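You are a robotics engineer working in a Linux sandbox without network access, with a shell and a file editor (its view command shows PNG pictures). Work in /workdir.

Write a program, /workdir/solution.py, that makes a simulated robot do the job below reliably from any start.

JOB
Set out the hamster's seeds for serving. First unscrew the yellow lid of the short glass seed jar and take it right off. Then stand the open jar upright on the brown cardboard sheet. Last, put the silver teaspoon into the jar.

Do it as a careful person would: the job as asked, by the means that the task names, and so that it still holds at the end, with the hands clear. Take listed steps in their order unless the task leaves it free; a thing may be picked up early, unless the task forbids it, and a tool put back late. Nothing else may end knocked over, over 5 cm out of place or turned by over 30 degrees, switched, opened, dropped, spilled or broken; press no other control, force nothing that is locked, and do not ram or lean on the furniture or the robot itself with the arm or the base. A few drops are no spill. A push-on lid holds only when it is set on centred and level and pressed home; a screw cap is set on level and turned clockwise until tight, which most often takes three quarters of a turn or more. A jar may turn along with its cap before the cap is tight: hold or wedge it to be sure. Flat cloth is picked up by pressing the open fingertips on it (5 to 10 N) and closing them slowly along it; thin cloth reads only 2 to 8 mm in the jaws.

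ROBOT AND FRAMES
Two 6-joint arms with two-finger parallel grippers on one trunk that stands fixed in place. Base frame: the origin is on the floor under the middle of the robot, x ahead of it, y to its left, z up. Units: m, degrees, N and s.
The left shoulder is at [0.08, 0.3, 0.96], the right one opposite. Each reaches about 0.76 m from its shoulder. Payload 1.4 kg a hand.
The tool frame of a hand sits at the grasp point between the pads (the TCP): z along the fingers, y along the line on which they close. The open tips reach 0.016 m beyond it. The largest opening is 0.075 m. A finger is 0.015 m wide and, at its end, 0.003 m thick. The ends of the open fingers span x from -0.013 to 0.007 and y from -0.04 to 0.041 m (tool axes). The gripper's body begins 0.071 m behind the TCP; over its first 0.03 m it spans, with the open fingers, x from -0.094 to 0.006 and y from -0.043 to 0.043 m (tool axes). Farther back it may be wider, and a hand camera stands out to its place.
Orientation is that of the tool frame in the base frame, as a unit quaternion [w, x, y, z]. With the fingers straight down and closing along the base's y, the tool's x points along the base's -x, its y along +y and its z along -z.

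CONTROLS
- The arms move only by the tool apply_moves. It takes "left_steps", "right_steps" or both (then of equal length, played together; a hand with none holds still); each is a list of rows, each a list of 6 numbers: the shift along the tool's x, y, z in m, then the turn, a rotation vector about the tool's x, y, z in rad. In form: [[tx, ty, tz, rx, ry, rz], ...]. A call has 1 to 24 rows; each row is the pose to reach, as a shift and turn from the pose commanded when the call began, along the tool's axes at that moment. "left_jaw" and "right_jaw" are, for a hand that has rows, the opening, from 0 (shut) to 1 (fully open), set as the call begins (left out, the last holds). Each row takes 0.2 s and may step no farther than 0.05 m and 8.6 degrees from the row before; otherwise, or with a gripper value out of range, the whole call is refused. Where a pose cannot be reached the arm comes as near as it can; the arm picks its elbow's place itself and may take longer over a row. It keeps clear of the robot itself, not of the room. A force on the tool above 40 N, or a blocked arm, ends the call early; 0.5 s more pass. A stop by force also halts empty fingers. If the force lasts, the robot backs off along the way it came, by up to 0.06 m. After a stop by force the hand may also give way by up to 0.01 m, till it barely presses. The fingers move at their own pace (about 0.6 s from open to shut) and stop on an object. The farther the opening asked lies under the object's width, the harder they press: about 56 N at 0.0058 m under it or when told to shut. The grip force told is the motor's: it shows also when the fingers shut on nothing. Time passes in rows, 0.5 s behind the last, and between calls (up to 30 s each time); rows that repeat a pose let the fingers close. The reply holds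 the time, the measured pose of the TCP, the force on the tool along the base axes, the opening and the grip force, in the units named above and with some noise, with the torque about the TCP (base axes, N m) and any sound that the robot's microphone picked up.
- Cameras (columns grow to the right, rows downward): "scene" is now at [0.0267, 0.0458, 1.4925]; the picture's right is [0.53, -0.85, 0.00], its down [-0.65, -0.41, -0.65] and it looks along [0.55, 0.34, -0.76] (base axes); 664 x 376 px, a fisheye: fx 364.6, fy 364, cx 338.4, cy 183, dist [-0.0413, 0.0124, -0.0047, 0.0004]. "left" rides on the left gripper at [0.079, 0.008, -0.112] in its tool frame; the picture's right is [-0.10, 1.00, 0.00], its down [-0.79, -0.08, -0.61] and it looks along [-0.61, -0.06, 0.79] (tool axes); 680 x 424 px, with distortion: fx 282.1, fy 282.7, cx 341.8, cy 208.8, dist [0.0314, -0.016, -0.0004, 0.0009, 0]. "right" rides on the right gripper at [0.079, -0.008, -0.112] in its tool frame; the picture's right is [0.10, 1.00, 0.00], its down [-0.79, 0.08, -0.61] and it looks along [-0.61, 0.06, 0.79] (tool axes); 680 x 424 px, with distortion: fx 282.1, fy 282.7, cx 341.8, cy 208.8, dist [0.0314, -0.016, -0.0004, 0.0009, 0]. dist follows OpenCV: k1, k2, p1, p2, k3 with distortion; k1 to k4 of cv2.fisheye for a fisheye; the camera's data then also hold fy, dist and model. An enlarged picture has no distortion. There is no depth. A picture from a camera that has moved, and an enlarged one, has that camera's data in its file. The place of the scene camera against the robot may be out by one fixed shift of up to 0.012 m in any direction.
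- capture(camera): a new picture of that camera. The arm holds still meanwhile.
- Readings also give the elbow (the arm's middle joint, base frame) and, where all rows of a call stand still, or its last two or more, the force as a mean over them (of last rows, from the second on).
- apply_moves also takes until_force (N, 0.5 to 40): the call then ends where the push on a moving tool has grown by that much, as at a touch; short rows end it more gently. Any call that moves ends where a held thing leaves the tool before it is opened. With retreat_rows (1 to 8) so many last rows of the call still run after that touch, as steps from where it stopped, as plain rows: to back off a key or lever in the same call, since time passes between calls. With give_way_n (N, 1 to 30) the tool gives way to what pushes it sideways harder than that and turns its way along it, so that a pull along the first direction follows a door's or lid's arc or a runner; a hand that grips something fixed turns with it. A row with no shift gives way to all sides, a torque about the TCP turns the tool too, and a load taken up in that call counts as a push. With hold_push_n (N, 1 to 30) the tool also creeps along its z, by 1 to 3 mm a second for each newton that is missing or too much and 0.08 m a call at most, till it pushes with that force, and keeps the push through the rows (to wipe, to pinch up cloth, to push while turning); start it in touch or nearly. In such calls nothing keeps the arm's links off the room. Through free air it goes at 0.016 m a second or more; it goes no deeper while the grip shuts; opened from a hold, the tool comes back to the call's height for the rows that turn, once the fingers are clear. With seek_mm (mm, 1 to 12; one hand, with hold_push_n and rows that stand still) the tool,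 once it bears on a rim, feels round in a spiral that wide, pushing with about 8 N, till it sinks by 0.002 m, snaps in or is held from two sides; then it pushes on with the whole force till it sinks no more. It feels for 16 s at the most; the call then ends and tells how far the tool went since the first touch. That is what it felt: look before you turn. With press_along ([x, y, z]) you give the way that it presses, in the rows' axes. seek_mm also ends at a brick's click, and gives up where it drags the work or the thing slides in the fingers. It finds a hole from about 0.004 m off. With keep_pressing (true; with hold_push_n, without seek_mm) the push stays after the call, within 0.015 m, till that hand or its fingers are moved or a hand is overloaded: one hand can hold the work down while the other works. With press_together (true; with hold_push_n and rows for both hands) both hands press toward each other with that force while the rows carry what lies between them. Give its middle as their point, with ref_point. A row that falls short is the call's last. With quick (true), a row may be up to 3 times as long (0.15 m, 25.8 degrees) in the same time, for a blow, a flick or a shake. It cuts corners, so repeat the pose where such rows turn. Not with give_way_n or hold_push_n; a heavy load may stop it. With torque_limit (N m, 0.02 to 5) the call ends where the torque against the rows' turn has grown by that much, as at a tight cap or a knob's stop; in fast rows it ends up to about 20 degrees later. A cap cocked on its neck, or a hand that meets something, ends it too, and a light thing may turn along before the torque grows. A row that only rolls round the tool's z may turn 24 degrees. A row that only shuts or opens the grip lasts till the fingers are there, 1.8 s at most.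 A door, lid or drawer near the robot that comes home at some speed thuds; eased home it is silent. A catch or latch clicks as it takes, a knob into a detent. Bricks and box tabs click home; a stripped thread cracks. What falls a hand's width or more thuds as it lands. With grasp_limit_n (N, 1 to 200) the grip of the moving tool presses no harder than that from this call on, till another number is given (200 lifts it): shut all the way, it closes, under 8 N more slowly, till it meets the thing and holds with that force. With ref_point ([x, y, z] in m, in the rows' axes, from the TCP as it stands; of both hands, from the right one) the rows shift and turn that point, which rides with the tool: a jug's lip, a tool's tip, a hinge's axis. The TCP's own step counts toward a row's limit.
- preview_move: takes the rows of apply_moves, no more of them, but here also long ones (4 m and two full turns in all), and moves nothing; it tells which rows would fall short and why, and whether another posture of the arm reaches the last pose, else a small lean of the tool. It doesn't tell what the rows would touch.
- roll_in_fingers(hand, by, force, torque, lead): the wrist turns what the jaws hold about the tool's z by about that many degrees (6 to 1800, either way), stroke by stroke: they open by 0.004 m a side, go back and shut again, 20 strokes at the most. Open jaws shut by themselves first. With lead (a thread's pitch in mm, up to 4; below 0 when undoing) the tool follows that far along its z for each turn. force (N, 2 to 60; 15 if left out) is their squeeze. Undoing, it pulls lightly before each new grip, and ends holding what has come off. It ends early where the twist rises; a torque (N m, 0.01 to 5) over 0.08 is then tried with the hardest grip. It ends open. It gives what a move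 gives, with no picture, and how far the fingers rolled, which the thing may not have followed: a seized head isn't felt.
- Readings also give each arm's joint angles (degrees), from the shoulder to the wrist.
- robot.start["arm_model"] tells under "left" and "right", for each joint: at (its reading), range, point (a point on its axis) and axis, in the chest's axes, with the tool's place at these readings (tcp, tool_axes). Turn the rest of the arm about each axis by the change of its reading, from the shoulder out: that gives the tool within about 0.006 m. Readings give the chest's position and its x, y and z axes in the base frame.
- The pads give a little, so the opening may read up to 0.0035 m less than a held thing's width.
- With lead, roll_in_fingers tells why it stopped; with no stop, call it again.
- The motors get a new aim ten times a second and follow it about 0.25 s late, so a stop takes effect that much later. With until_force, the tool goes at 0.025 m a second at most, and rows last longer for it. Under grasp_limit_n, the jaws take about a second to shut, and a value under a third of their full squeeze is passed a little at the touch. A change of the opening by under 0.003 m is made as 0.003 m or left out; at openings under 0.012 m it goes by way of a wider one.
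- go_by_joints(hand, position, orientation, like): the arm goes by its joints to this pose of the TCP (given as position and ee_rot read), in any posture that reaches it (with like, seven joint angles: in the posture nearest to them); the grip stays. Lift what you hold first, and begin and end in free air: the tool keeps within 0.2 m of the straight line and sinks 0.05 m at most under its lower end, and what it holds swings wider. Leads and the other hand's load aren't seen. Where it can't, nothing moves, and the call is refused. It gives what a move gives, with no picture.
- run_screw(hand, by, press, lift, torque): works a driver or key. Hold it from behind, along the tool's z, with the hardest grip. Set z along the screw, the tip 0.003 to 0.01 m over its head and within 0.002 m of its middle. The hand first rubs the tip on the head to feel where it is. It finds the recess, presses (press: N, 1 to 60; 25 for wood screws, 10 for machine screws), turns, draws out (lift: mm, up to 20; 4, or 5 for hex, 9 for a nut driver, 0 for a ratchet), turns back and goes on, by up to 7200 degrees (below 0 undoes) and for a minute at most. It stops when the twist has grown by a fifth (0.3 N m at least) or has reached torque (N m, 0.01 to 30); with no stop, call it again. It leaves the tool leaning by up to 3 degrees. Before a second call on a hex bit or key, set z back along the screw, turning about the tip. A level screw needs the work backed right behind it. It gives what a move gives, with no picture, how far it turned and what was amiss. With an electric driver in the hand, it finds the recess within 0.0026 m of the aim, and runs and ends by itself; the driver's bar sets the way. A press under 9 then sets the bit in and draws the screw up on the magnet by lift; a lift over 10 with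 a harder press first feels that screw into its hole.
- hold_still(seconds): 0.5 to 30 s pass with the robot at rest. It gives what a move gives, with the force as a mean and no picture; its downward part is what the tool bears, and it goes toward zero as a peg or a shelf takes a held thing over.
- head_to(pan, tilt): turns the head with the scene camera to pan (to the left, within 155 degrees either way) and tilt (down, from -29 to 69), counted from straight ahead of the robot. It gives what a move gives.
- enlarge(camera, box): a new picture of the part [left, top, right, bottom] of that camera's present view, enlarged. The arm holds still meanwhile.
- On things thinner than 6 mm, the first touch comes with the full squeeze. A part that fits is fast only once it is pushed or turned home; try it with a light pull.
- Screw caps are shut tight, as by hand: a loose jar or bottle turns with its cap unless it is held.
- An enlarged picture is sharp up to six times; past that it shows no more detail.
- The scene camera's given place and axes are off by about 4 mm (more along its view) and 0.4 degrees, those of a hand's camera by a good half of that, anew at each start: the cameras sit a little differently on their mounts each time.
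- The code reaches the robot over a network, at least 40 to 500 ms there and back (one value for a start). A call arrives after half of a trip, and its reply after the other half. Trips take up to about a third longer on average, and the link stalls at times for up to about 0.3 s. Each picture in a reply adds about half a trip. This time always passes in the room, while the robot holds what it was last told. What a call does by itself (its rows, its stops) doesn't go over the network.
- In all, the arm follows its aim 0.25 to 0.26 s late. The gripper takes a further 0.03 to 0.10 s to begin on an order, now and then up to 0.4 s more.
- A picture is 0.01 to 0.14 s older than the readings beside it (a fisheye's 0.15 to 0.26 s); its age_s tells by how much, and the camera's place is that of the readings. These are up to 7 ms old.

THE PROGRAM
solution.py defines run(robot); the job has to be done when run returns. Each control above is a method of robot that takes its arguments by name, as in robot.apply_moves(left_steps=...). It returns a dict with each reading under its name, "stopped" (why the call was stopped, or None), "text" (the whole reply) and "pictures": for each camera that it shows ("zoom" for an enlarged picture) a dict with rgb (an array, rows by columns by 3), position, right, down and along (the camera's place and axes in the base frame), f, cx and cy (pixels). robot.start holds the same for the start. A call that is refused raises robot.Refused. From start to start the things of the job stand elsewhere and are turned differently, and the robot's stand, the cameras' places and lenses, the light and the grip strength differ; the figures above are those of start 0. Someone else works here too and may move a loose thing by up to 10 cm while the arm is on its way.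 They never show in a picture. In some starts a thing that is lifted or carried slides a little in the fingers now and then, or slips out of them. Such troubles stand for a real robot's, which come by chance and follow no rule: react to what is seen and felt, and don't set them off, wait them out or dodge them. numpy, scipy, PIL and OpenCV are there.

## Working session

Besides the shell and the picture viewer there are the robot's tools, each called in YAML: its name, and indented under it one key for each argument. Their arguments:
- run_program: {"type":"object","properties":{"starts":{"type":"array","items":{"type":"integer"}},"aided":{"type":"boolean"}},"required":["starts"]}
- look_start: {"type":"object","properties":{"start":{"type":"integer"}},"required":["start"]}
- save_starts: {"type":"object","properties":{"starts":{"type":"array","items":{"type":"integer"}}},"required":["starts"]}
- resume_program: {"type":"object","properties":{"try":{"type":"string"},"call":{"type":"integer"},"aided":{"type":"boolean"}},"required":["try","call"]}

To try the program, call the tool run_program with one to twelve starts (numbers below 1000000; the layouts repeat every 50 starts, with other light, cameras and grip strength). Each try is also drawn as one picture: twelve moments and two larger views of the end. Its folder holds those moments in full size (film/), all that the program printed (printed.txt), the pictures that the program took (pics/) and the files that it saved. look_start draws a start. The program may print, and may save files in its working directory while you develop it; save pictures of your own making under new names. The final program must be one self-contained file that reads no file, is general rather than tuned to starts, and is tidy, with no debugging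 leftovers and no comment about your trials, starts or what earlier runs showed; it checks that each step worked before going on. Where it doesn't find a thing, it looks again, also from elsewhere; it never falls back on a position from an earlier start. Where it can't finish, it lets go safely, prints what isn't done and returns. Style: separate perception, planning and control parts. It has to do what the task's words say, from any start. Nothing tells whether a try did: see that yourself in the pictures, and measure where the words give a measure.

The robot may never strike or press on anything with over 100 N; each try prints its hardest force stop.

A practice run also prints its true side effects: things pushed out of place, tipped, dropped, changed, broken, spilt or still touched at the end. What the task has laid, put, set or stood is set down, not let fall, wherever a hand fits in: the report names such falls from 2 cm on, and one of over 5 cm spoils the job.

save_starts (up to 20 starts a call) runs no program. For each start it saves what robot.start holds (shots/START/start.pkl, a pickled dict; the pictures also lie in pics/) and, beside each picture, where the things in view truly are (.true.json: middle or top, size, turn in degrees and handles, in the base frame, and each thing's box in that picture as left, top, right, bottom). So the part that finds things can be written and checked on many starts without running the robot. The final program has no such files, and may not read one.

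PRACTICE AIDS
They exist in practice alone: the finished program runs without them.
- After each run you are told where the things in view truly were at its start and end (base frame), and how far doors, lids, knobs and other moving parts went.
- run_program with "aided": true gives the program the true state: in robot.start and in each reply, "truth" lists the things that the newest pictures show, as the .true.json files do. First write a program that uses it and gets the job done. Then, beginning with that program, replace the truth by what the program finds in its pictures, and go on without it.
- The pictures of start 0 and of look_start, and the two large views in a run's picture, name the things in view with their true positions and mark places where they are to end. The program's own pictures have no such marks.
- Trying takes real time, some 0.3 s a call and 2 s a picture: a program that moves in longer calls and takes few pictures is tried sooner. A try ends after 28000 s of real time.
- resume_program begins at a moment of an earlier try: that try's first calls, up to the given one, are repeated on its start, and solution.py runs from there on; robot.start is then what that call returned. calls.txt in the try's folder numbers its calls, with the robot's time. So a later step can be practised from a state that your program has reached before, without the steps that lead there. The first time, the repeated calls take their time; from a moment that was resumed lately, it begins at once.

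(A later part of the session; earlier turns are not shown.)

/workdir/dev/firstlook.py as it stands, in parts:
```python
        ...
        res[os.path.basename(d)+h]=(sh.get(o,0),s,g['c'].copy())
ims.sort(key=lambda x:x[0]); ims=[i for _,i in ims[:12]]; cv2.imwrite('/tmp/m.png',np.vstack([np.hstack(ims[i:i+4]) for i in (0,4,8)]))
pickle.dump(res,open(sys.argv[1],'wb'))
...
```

```bash
cd /workdir && ls runs/044_start30/film | tail -4; python3 - <<'EOF'
import cv2,numpy as np,glob
ims=[]
for n in range(30,40):
    f=sorted(glob.glob(f'runs/044_start{n}/film/*'))
    f=[x for x in f if 'scene' in x or True][-1]
    im=cv2.imread(f'runs/044_start{n}/film.png')[620:980,0:640]
    g=cv2.imread(sorted(x for x in glob.glob(f'runs/044_start{n}/film/*.*g'))[11])
    h,w=g.shape[:2]; c=g[int(.12*h):int(.75*h),int(.18*w):int(.78*w)]
    c=cv2.resize(c,(480,290),interpolation=cv2.INTER_CUBIC); cv2.putText(c,str(n),(5,22),0,.8,(0,0,255),2); ims.append(c)
ims+= [np.zeros_like(ims[0])]*2
cv2.imwrite('/tmp/m.png',np.vstack([np.hstack(ims[i:i+3]) for i in range(0,12,3)]))
EOF
```

```text
08_221s.png
09_261s.png
10_322s.png
11_377s.png
```

View /tmp/m.png

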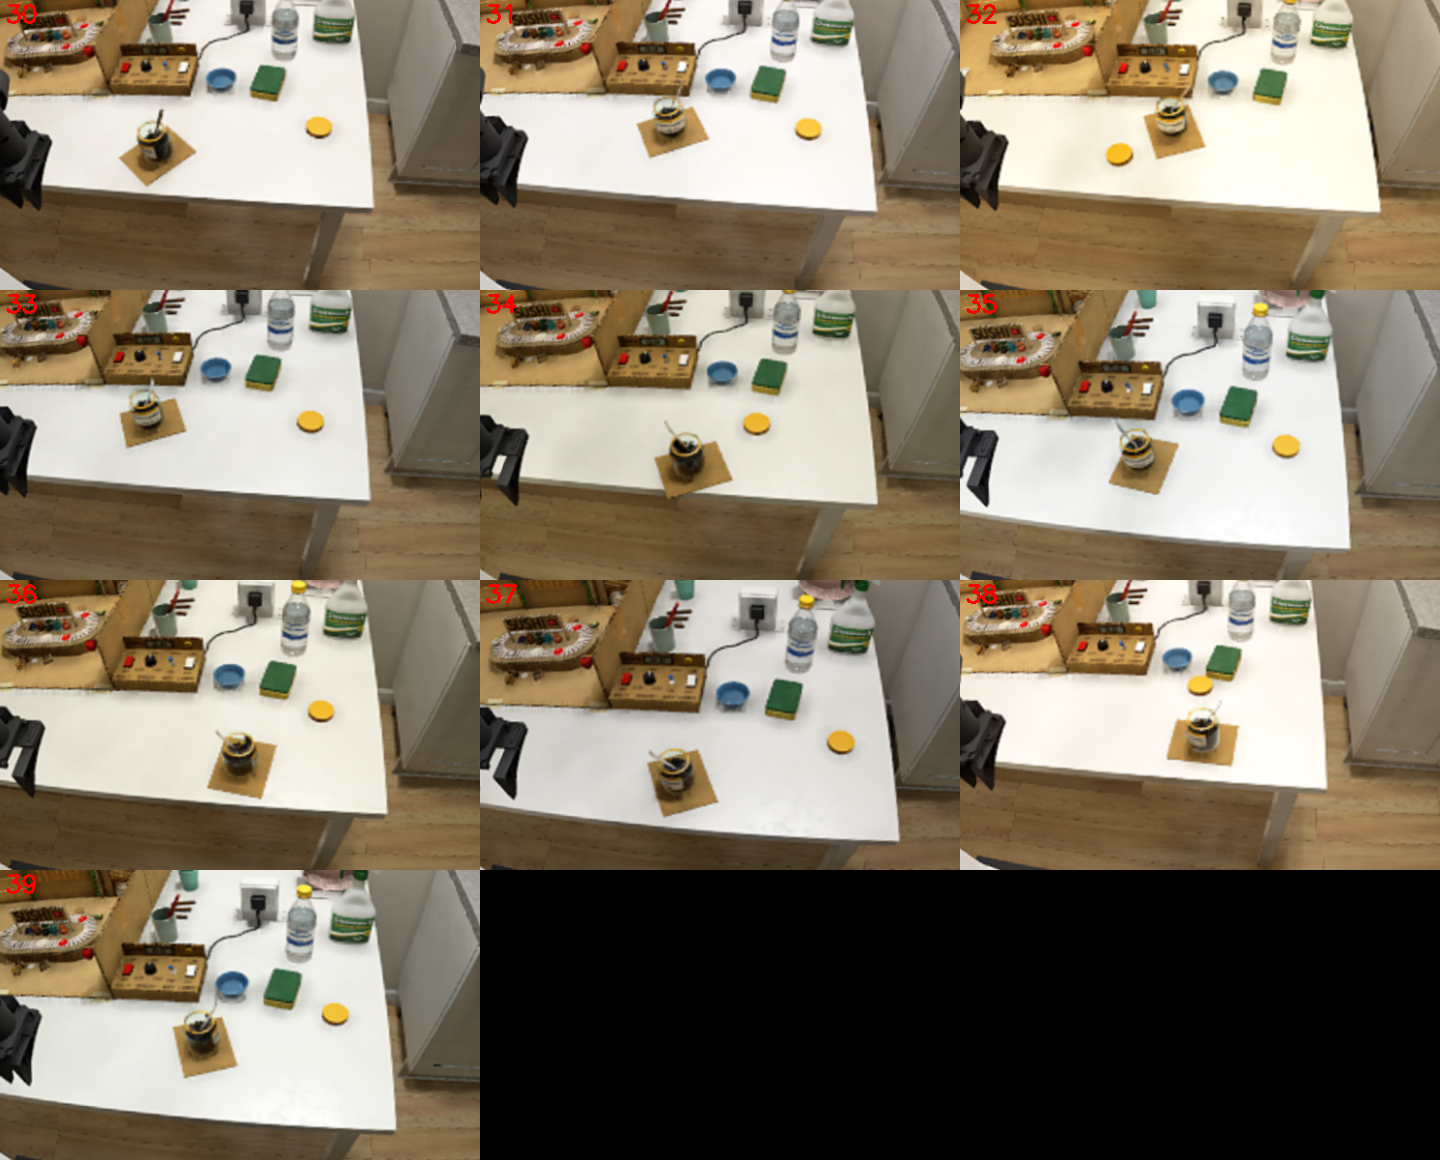

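run_program:
  starts: [40,41,42,43,44,45,46,47,48,49]

```text
start 40: the program ran to its end; ended at 377 s after 227 calls; force stops 0; side effects: none; picture: runs/045_start40/film.png
truly, at the start (base frame, m): seed jar middle [0.618, -0.196, 0.799], turned 131.0 degrees; cardboard offcut middle [0.521, 0.131, 0.752], turned 10.0 degrees; teaspoon middle [0.431, 0.013, 0.757], turned -149.0 degrees; seed jar lid middle [0.618, -0.196, 0.844], turned 131.0 degrees; belt switch middle [0.712, 0.318, 0.798], turned to -11.0 degrees (shut -11.0, open 11.0); speed dial middle [0.712, 0.263, 0.802], turned to 0.0 degrees (shut -120.0, open 120.0); direction lever middle [0.704, 0.211, 0.814], turned to -24.0 degrees (shut -24.0, open 24.0); lantern switch middle [0.712, 0.17, 0.798], turned to -11.0 degrees (shut -11.0, open 11.0); lap reset button middle [0.764, 0.184, 0.814], slid to -0.0 (shut 0.0, open 0.002); water dish middle [0.7, 0.08, 0.765], turned -90.0 degrees; sponge middle [0.7, -0.03, 0.766]
truly, at the end (base frame, m): seed jar middle [0.523, 0.135, 0.803], turned 165.0 degrees; cardboard offcut middle [0.521, 0.131, 0.752], turned 10.0 degrees; teaspoon middle [0.52, 0.148, 0.829], turned -80.0 degrees
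truly, parts that move: belt switch turns from -11 (shut) to 11 (open) degrees: -11 at the start, -11 to -11 on the way, -11 at the end; speed dial turns from -120 (shut) to 120 (open) degrees: 0 at the start, 0 to 0 on the way, 0 at the end; direction lever turns from -24 (shut) to 24 (open) degrees: -24 at the start, -24 to -24 on the way, -24 at the end; lantern switch turns from -11 (shut) to 11 (open) degrees: -11 at the start, -11 to -11 on the way, -11 at the end; lap reset button slides from 0 (shut) to 2 (open) mm: -0 at the start, -0 to -0 on the way, -0 at the end; spray bottle trigger turns from 0 (shut) to 20 (open) degrees: -0 at the start, -0 to -0 on the way, -0 at the end
Done: the open jar stands on the cardboard sheet with the teaspoon in it.

start 41: the program ran to its end; ended at 361 s after 203 calls; force stops 0; side effects: none; picture: runs/045_start41/film.png
truly, at the start (base frame, m): seed jar middle [0.608, -0.088, 0.799], turned 84.0 degrees; cardboard offcut middle [0.573, 0.257, 0.752], turned -102.0 degrees; teaspoon middle [0.453, 0.026, 0.757], turned -101.0 degrees; seed jar lid middle [0.608, -0.088, 0.844], turned 84.0 degrees; lantern switch middle [0.712, 0.27, 0.798], turned to -11.0 degrees (shut -11.0, open 11.0); speed dial middle [0.712, 0.363, 0.802], turned to 0.0 degrees (shut -120.0, open 120.0); water dish middle [0.7, 0.18, 0.765], turned -90.0 degrees; sponge middle [0.7, 0.07, 0.766]
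truly, at the end (base frame, m): seed jar middle [0.587, 0.255, 0.803], turned 124.0 degrees; cardboard offcut middle [0.573, 0.257, 0.752], turned -102.0 degrees; teaspoon middle [0.591, 0.245, 0.83], turned 121.0 degrees; direction lever middle [0.704, 0.311, 0.814], turned to -24.0 degrees (shut -24.0, open 24.0); belt switch middle [0.712, 0.418, 0.798], turned to -11.0 degrees (shut -11.0, open 11.0); speed dial middle [0.712, 0.363, 0.802], turned to 0.0 degrees (shut -120.0, open 120.0)
truly, parts that move: lantern switch turns from -11 (shut) to 11 (open) degrees: -11 at the start, -11 to -11 on the way, -11 at the end; speed dial turns from -120 (shut) to 120 (open) degrees: 0 at the start, 0 to 0 on the way, 0 at the end; spray bottle trigger turns from 0 (shut) to 20 (open) degrees: -0 at the start, -0 to -0 on the way, -0 at the end; lap reset button slides from 0 (shut) to 2 (open) mm: -0 at the start, -0 to -0 on the way, -0 at the end; direction lever turns from -24 (shut) to 24 (open) degrees: -24 at the start, -24 to -24 on the way, -24 at the end; belt switch turns from -11 (shut) to 11 (open) degrees: -11 at the start, -11 to -11 on the way, -11 at the end
Done: the open jar stands on the cardboard sheet with the teaspoon in it.

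start 42: the program ran to its end; ended at 357 s after 196 calls; force stops 0; side effects: none; picture: runs/045_start42/film.png
truly, at the start (base frame, m): seed jar middle [0.561, -0.128, 0.799], turned -116.0 degrees; cardboard offcut middle [0.595, 0.196, 0.752], turned 13.0 degrees; teaspoon middle [0.565, 0.06, 0.757], turned -156.0 degrees; seed jar lid middle [0.561, -0.128, 0.844], turned -116.0 degrees; direction lever middle [0.754, 0.261, 0.814], turned to -24.0 degrees (shut -24.0, open 24.0); speed dial middle [0.762, 0.313, 0.802], turned to 0.0 degrees (shut -120.0, open 120.0); lantern switch middle [0.762, 0.22, 0.798], turned to -11.0 degrees (shut -11.0, open 11.0); water dish middle [0.75, 0.13, 0.765], turned -90.0 degrees; lap reset button middle [0.814, 0.234, 0.814], slid to -0.0 (shut 0.0, open 0.002)
truly, at the end (base frame, m): seed jar middle [0.6, 0.197, 0.803], turned -95.0 degrees; cardboard offcut middle [0.595, 0.196, 0.752], turned 13.0 degrees; teaspoon middle [0.607, 0.187, 0.831], turned 153.0 degrees; seed jar lid middle [0.458, -0.059, 0.757], turned 145.0 degrees
truly, parts that move: direction lever turns from -24 (shut) to 24 (open) degrees: -24 at the start, -24 to -24 on the way, -24 at the end; speed dial turns from -120 (shut) to 120 (open) degrees: 0 at the start, 0 to 0 on the way, 0 at the end; lantern switch turns from -11 (shut) to 11 (open) degrees: -11 at the start, -11 to -11 on the way, -11 at the end; lap reset button slides from 0 (shut) to 2 (open) mm: -0 at the start, -0 to -0 on the way, -0 at the end; spray bottle trigger turns from 0 (shut) to 20 (open) degrees: -0 at the start, -0 to -0 on the way, -0 at the end; belt switch turns from -11 (shut) to 11 (open) degrees: -11 at the start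, -11 to -11 on the way, -11 at the end
Done: the open jar stands on the cardboard sheet with the teaspoon in it.

start 43: the program ran to its end; ended at 346 s after 212 calls; force stops 0; side effects: none; picture: runs/045_start43/film.png
truly, at the start (base frame, m): seed jar middle [0.397, -0.08, 0.799], turned 149.0 degrees; cardboard offcut middle [0.472, 0.133, 0.752], turned -48.0 degrees; teaspoon middle [0.587, -0.077, 0.757], turned 158.0 degrees; seed jar lid middle [0.397, -0.08, 0.844], turned 149.0 degrees; direction lever middle [0.654, 0.261, 0.814], turned to -24.0 degrees (shut -24.0, open 24.0); speed dial middle [0.662, 0.313, 0.802], turned to 0.0 degrees (shut -120.0, open 120.0); belt switch middle [0.662, 0.368, 0.798], turned to -11.0 degrees (shut -11.0, open 11.0); lantern switch middle [0.662, 0.22, 0.798], turned to -11.0 degrees (shut -11.0, open 11.0); water dish middle [0.65, 0.13, 0.765], turned -90.0 degrees; lap reset button middle [0.714, 0.234, 0.814], slid to -0.0 (shut 0.0, open 0.002); sponge middle [0.65, 0.02, 0.766]; dusting brush middle [0.83, 0.302, 0.831], turned -91.0 degrees; brush pot middle [0.83, 0.32, 0.793], turned -90.0 degrees; red mini plate middle [0.747, 0.571, 0.808], turned -82.0 degrees
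truly, at the end (base frame, m): seed jar middle [0.477, 0.134, 0.803], turned 163.0 degrees; cardboard offcut middle [0.472, 0.133, 0.752], turned -48.0 degrees; teaspoon middle [0.473, 0.146, 0.832], turned -83.0 degrees; seed jar lid middle [0.387, 0.234, 0.757], turned 91.0 degrees; belt switch middle [0.662, 0.368, 0.798], turned to -11.0 degrees (shut -11.0, open 11.0); speed dial middle [0.662, 0.313, 0.802], turned to 0.0 degrees (shut -120.0, open 120.0); direction lever middle [0.654, 0.261, 0.814], turned to -24.0 degrees (shut -24.0, open 24.0)
truly, parts that move: direction lever turns from -24 (shut) to 24 (open) degrees: -24 at the start, -24 to -24 on the way, -24 at the end; speed dial turns from -120 (shut) to 120 (open) degrees: 0 at the start, 0 to 0 on the way, 0 at the end; belt switch turns from -11 (shut) to 11 (open) degrees: -11 at the start, -11 to -11 on the way, -11 at the end; lantern switch turns from -11 (shut) to 11 (open) degrees: -11 at the start, -11 to -11 on the way, -11 at the end; lap reset button slides from 0 (shut) to 2 (open) mm: -0 at the start, -0 to -0 on the way, -0 at the end; spray bottle trigger turns from 0 (shut) to 20 (open) degrees: -0 at the start, -0 to -0 on the way, -0 at the end
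Starting over, as the jar has slid in the fingers.
Done: the open jar stands on the cardboard sheet with the teaspoon in it.

start 44: the program ran to its end; ended at 568 s after 350 calls; force stops 0; side effects: none; picture: runs/045_start44/film.png
truly, at the start (base frame, m): seed jar middle [0.591, -0.107, 0.799], turned 166.0 degrees; cardboard offcut middle [0.539, 0.146, 0.752], turned -69.0 degrees; teaspoon middle [0.457, -0.073, 0.757], turned -5.0 degrees; seed jar lid middle [0.591, -0.107, 0.844], turned 166.0 degrees; speed dial middle [0.712, 0.263, 0.802], turned to 0.0 degrees (shut -120.0, open 120.0); direction lever middle [0.704, 0.211, 0.814], turned to -24.0 degrees (shut -24.0, open 24.0); lantern switch middle [0.712, 0.17, 0.798], turned to -11.0 degrees (shut -11.0, open 11.0); lap reset button middle [0.764, 0.184, 0.814], slid to -0.0 (shut 0.0, open 0.002); water dish middle [0.7, 0.08, 0.765], turned -90.0 degrees; sponge middle [0.7, -0.03, 0.766]
truly, at the end (base frame, m): seed jar middle [0.551, 0.12, 0.803], turned -156.0 degrees; cardboard offcut middle [0.541, 0.147, 0.752], turned -69.0 degrees; teaspoon middle [0.556, 0.109, 0.83], turned 132.0 degrees
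truly, parts that move: speed dial turns from -120 (shut) to 120 (open) degrees: 0 at the start, 0 to 0 on the way, 0 at the end; direction lever turns from -24 (shut) to 24 (open) degrees: -24 at the start, -24 to -24 on the way, -24 at the end; lantern switch turns from -11 (shut) to 11 (open) degrees: -11 at the start, -11 to -11 on the way, -11 at the end; lap reset button slides from 0 (shut) to 2 (open) mm: -0 at the start, -0 to -0 on the way, -0 at the end; belt switch turns from -11 (shut) to 11 (open) degrees: -11 at the start, -11 to -11 on the way, -11 at the end; spray bottle trigger turns from 0 (shut) to 20 (open) degrees: -0 at the start, -0 to -0 on the way, -0 at the end
Starting over, as the jar has slid in the fingers.
Starting over, as the jar slipped out of the right hand.
Starting over, as the jar has slid in the fingers.
Starting over, as the jar has slid in the fingers.
Starting over, as the spoon slipped out of the left hand.
Done: the open jar stands on the cardboard sheet with the teaspoon in it.

start 45: the program ran to its end; ended at 364 s after 231 calls; force stops 0; side effects: none; picture: runs/045_start45/film.png
truly, at the start (base frame, m): seed jar middle [0.439, -0.081, 0.799], turned 134.0 degrees; cardboard offcut middle [0.58, 0.216, 0.752], turned 100.0 degrees; teaspoon middle [0.446, 0.033, 0.757], turned -35.0 degrees; seed jar lid middle [0.439, -0.081, 0.844], turned 134.0 degrees; direction lever middle [0.704, 0.261, 0.814], turned to -24.0 degrees (shut -24.0, open 24.0); speed dial middle [0.712, 0.313, 0.802], turned to 0.0 degrees (shut -120.0, open 120.0); belt switch middle [0.712, 0.368, 0.798], turned to -11.0 degrees (shut -11.0, open 11.0); lantern switch middle [0.712, 0.22, 0.798], turned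 to -11.0 degrees (shut -11.0, open 11.0); water dish middle [0.7, 0.13, 0.765], turned -90.0 degrees; lap reset button middle [0.764, 0.234, 0.814], slid to -0.0 (shut 0.0, open 0.002); sponge middle [0.7, 0.02, 0.766]
truly, at the end (base frame, m): seed jar middle [0.587, 0.217, 0.803], turned 163.0 degrees; cardboard offcut middle [0.58, 0.216, 0.752], turned 100.0 degrees; teaspoon middle [0.576, 0.212, 0.831], turned 17.0 degrees
truly, parts that move: direction lever turns from -24 (shut) to 24 (open) degrees: -24 at the start, -24 to -24 on the way, -24 at the end; speed dial turns from -120 (shut) to 120 (open) degrees: 0 at the start, 0 to 0 on the way, 0 at the end; belt switch turns from -11 (shut) to 11 (open) degrees: -11 at the start, -11 to -11 on the way, -11 at the end; lantern switch turns from -11 (shut) to 11 (open) degrees: -11 at the start, -11 to -11 on the way, -11 at the end; lap reset button slides from 0 (shut) to 2 (open) mm: -0 at the start, -0 to -0 on the way, -0 at the end; spray bottle trigger turns from 0 (shut) to 20 (open) degrees: -0 at the start, -0 to -0 on the way, -0 at the end
Done: the open jar stands on the cardboard sheet with the teaspoon in it.

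start 46: the program ran to its end; ended at 276 s after 164 calls; force stops 0; side effects: none; picture: runs/045_start46/film.png
truly, at the start (base frame, m): seed jar middle [0.427, -0.185, 0.799], turned 67.0 degrees; cardboard offcut middle [0.476, 0.122, 0.752], turned 89.0 degrees; teaspoon middle [0.41, -0.032, 0.757], turned 104.0 degrees; seed jar lid middle [0.427, -0.185, 0.844], turned 67.0 degrees; speed dial middle [0.712, 0.263, 0.802], turned to 0.0 degrees (shut -120.0, open 120.0); direction lever middle [0.704, 0.211, 0.814], turned to -24.0 degrees (shut -24.0, open 24.0); lantern switch middle [0.712, 0.17, 0.798], turned to -11.0 degrees (shut -11.0, open 11.0); lap reset button middle [0.764, 0.184, 0.814], slid to -0.0 (shut 0.0, open 0.002); water dish middle [0.7, 0.08, 0.765], turned -90.0 degrees; sponge middle [0.7, -0.03, 0.766]
truly, at the end (base frame, m): seed jar middle [0.478, 0.125, 0.803], turned 95.0 degrees; cardboard offcut middle [0.476, 0.122, 0.752], turned 89.0 degrees; teaspoon middle [0.475, 0.119, 0.833], turned 64.0 degrees; seed jar lid middle [0.543, -0.143, 0.757], turned -14.0 degrees
truly, parts that move: speed dial turns from -120 (shut) to 120 (open) degrees: 0 at the start, 0 to 0 on the way, 0 at the end; direction lever turns from -24 (shut) to 24 (open) degrees: -24 at the start, -24 to -24 on the way, -24 at the end; lantern switch turns from -11 (shut) to 11 (open) degrees: -11 at the start, -11 to -11 on the way, -11 at the end; lap reset button slides from 0 (shut) to 2 (open) mm: -0 at the start, -0 to -0 on the way, -0 at the end; spray bottle trigger turns from 0 (shut) to 20 (open) degrees: -0 at the start, -0 to -0 on the way, -0 at the end; belt switch turns from -11 (shut) to 11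 (open) degrees: -11 at the start, -11 to -11 on the way, -11 at the end
Done: the open jar stands on the cardboard sheet with the teaspoon in it.

start 47: the program ran to its end; ended at 352 s after 205 calls; force stops 0; side effects: none; picture: runs/045_start47/film.png
truly, at the start (base frame, m): seed jar middle [0.595, -0.038, 0.799], turned -102.0 degrees; cardboard offcut middle [0.438, 0.211, 0.752], turned 58.0 degrees; teaspoon middle [0.438, -0.001, 0.757], turned -128.0 degrees; speed dial middle [0.712, 0.313, 0.802], turned to 0.0 degrees (shut -120.0, open 120.0); seed jar lid middle [0.595, -0.038, 0.844], turned -102.0 degrees; belt switch middle [0.712, 0.368, 0.798], turned to -11.0 degrees (shut -11.0, open 11.0); lantern switch middle [0.712, 0.22, 0.798], turned to -11.0 degrees (shut -11.0, open 11.0); water dish middle [0.7, 0.13, 0.765], turned -90.0 degrees; lap reset button middle [0.764, 0.234, 0.814], slid to -0.0 (shut 0.0, open 0.002); sponge middle [0.7, 0.02, 0.766]
truly, at the end (base frame, m): seed jar middle [0.444, 0.211, 0.803], turned -77.0 degrees; cardboard offcut middle [0.438, 0.211, 0.752], turned 58.0 degrees; teaspoon middle [0.446, 0.198, 0.833], turned 112.0 degrees
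truly, parts that move: speed dial turns from -120 (shut) to 120 (open) degrees: 0 at the start, 0 to 0 on the way, 0 at the end; belt switch turns from -11 (shut) to 11 (open) degrees: -11 at the start, -11 to -11 on the way, -11 at the end; lantern switch turns from -11 (shut) to 11 (open) degrees: -11 at the start, -11 to -11 on the way, -11 at the end; lap reset button slides from 0 (shut) to 2 (open) mm: -0 at the start, -0 to -0 on the way, -0 at the end; direction lever turns from -24 (shut) to 24 (open) degrees: -24 at the start, -24 to -24 on the way, -24 at the end; spray bottle trigger turns from 0 (shut) to 20 (open) degrees: -0 at the start, -0 to -0 on the way, -0 at the end
Done: the open jar stands on the cardboard sheet with the teaspoon in it.

start 48: the program ran to its end; ended at 309 s after 197 calls; force stops 0; side effects: none; picture: runs/045_start48/film.png
truly, at the start (base frame, m): seed jar middle [0.595, -0.104, 0.799], turned 129.0 degrees; cardboard offcut middle [0.431, 0.168, 0.752], turned -80.0 degrees; teaspoon middle [0.542, 0.002, 0.757], turned -9.0 degrees; seed jar lid middle [0.595, -0.104, 0.844], turned 129.0 degrees; lantern switch middle [0.712, 0.27, 0.798], turned to -11.0 degrees (shut -11.0, open 11.0); speed dial middle [0.712, 0.363, 0.802], turned to 0.0 degrees (shut -120.0, open 120.0); belt switch middle [0.712, 0.418, 0.798], turned to -11.0 degrees (shut -11.0, open 11.0); water dish middle [0.7, 0.18, 0.765], turned -90.0 degrees; sponge middle [0.7, 0.07, 0.766]
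truly, at the end (base frame, m): seed jar middle [0.434, 0.169, 0.803], turned 157.0 degrees; cardboard offcut middle [0.431, 0.168, 0.752], turned -80.0 degrees; teaspoon middle [0.428, 0.156, 0.834], turned 88.0 degrees
truly, parts that move: lantern switch turns from -11 (shut) to 11 (open) degrees: -11 at the start, -11 to -11 on the way, -11 at the end; speed dial turns from -120 (shut) to 120 (open) degrees: 0 at the start, 0 to 0 on the way, 0 at the end; belt switch turns from -11 (shut) to 11 (open) degrees: -11 at the start, -11 to -11 on the way, -11 at the end; spray bottle trigger turns from 0 (shut) to 20 (open) degrees: -0 at the start, -0 to -0 on the way, -0 at the end; lap reset button slides from 0 (shut) to 2 (open) mm: -0 at the start, -0 to -0 on the way, -0 at the end; direction lever turns from -24 (shut) to 24 (open) degrees: -24 at the start, -24 to -24 on the way, -24 at the end
Done: the open jar stands on the cardboard sheet with the teaspoon in it.

start 49: the program ran to its end; ended at 326 s after 186 calls; force stops 0; side effects: none; picture: runs/045_start49/film.png
truly, at the start (base frame, m): seed jar middle [0.598, -0.12, 0.799], turned -59.0 degrees; cardboard offcut middle [0.477, 0.207, 0.752], turned -169.0 degrees; teaspoon middle [0.496, 0.052, 0.757], turned 58.0 degrees; seed jar lid middle [0.598, -0.12, 0.844], turned -59.0 degrees; direction lever middle [0.704, 0.261, 0.814], turned to -24.0 degrees (shut -24.0, open 24.0); speed dial middle [0.712, 0.313, 0.802], turned to 0.0 degrees (shut -120.0, open 120.0); lantern switch middle [0.712, 0.22, 0.798], turned to -11.0 degrees (shut -11.0, open 11.0); water dish middle [0.7, 0.13, 0.765], turned -90.0 degrees; lap reset button middle [0.764, 0.234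, 0.814], slid to -0.0 (shut 0.0, open 0.002); sponge middle [0.7, 0.02, 0.766]
truly, at the end (base frame, m): seed jar middle [0.483, 0.208, 0.803], turned -16.0 degrees; cardboard offcut middle [0.477, 0.207, 0.752], turned -169.0 degrees; teaspoon middle [0.482, 0.197, 0.827], turned 90.0 degrees; seed jar lid middle [0.549, -0.103, 0.757], turned -135.0 degrees
truly, parts that move: direction lever turns from -24 (shut) to 24 (open) degrees: -24 at the start, -24 to -24 on the way, -24 at the end; speed dial turns from -120 (shut) to 120 (open) degrees: 0 at the start, 0 to 0 on the way, 0 at the end; lantern switch turns from -11 (shut) to 11 (open) degrees: -11 at the start, -11 to -11 on the way, -11 at the end; lap reset button slides from 0 (shut) to 2 (open) mm: -0 at the start, -0 to -0 on the way, -0 at the end; spray bottle trigger turns from 0 (shut) to 20 (open) degrees: -0 at the start, -0 to -0 on the way, -0 at the end; belt switch turns from -11 (shut) to 11 (open) degrees: -11 at the start, -11 to -11 on the way, -11 at the end
Done: the open jar stands on the cardboard sheet with the teaspoon in it.
```

```bash
cd /workdir && python3 - <<'EOF'
import cv2,numpy as np,glob
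for n,j,s,y in((44,(.551,.120),(.541,.147),-69),(41,(.587,.255),(.573,.257),-102)):
    a=np.radians(y); d=np.subtract(j,s); loc=np.array([[np.cos(a),np.sin(a)],[-np.sin(a),np.cos(a)]])@d
    print(n,'margin to sheet edges mm',np.round((np.array([.066,.053])-abs(loc)-.033)*1000))
ims=[]
for n in range(40,50):
    g=cv2.imread(sorted(glob.glob(f'runs/045_start{n}/film/*.png'))[11])
    h,w=g.shape[:2]; c=g[int(.12*h):int(.75*h),int(.18*w):int(.78*w)]
    c=cv2.resize(c,(480,290),interpolation=cv2.INTER_CUBIC); cv2.putText(c,str(n),(5,22),0,.8,(0,0,255),2); ims.append(c)
ims+= [np.zeros_like(ims[0])]*2
cv2.imwrite('/tmp/m.png',np.vstack([np.hstack(ims[i:i+3]) for i in range(0,12,3)]))
EOF
cat src/[a-f]_*.py | cmp - solution.py && echo "final build unchanged"; cat runs/04[45]_start*/printed.txt | sort | uniq -c
```

```text
44 margin to sheet edges mm [ 4. 20.]
41 margin to sheet edges mm [32.  6.]
final build unchanged
     20 Done: the open jar stands on the cardboard sheet with the teaspoon in it.
      4 Starting over, as the jar has slid in the fingers.
      1 Starting over, as the jar slipped out of the left hand.
      1 Starting over, as the jar slipped out of the right hand.
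      3 Starting over, as the spoon is not where it was.
      3 Starting over, as the spoon slipped out of the left hand.
```

View /tmp/m.png

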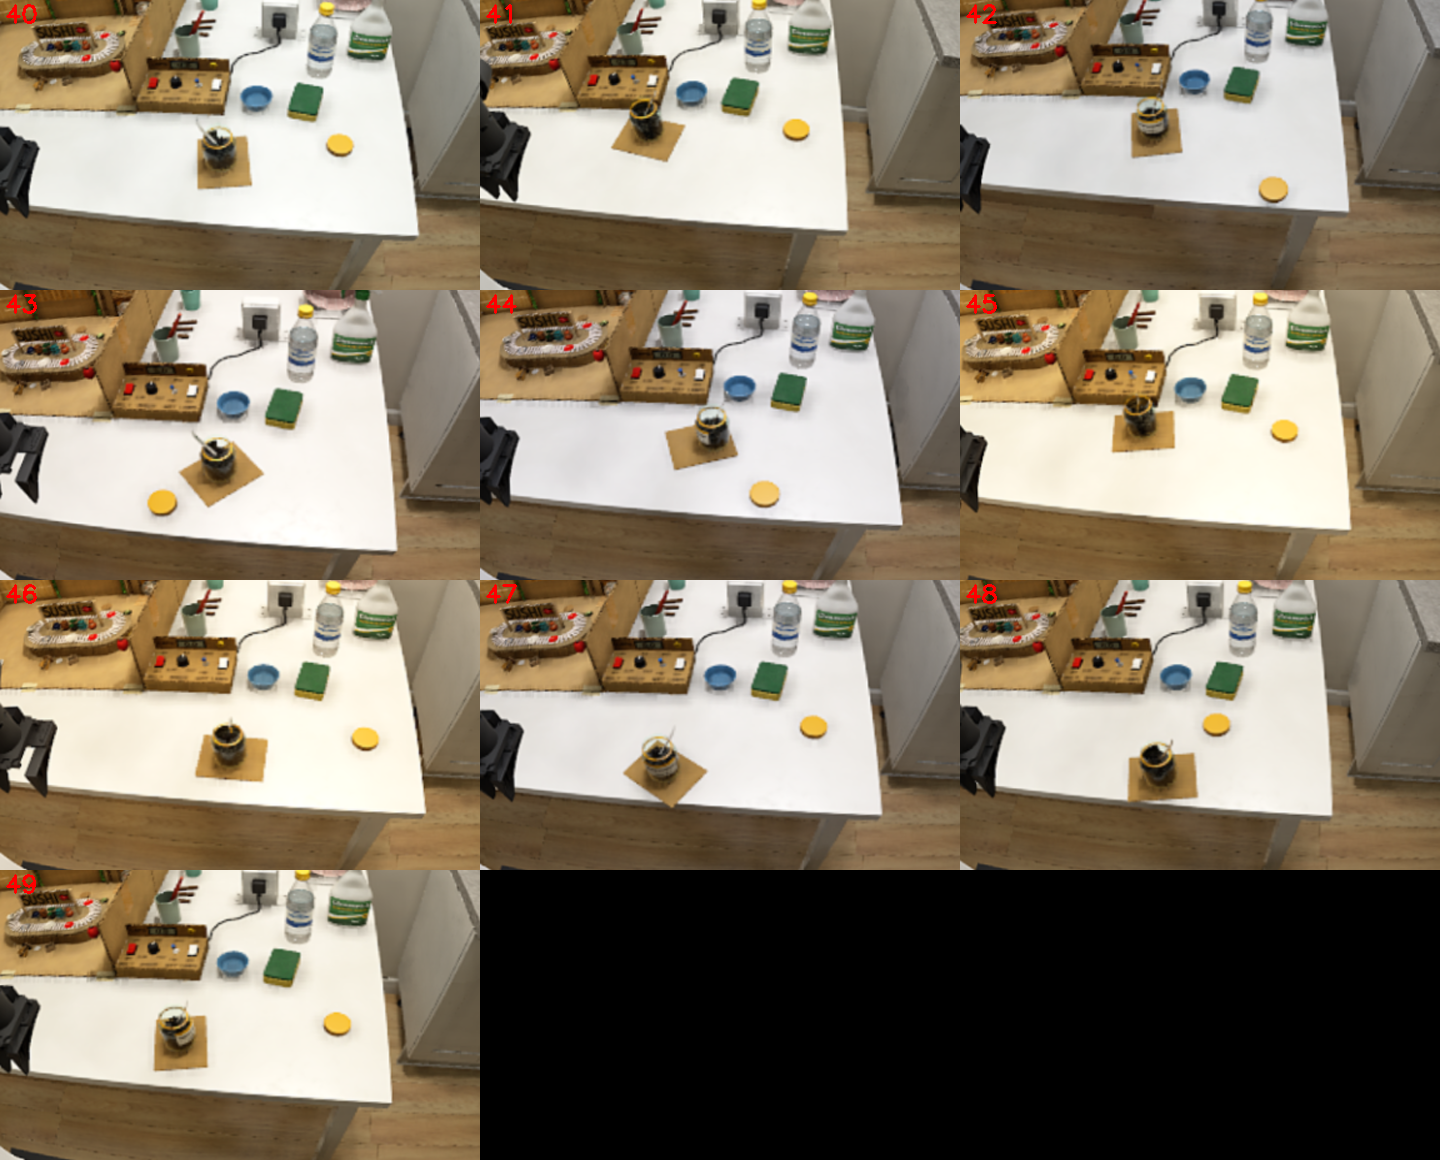

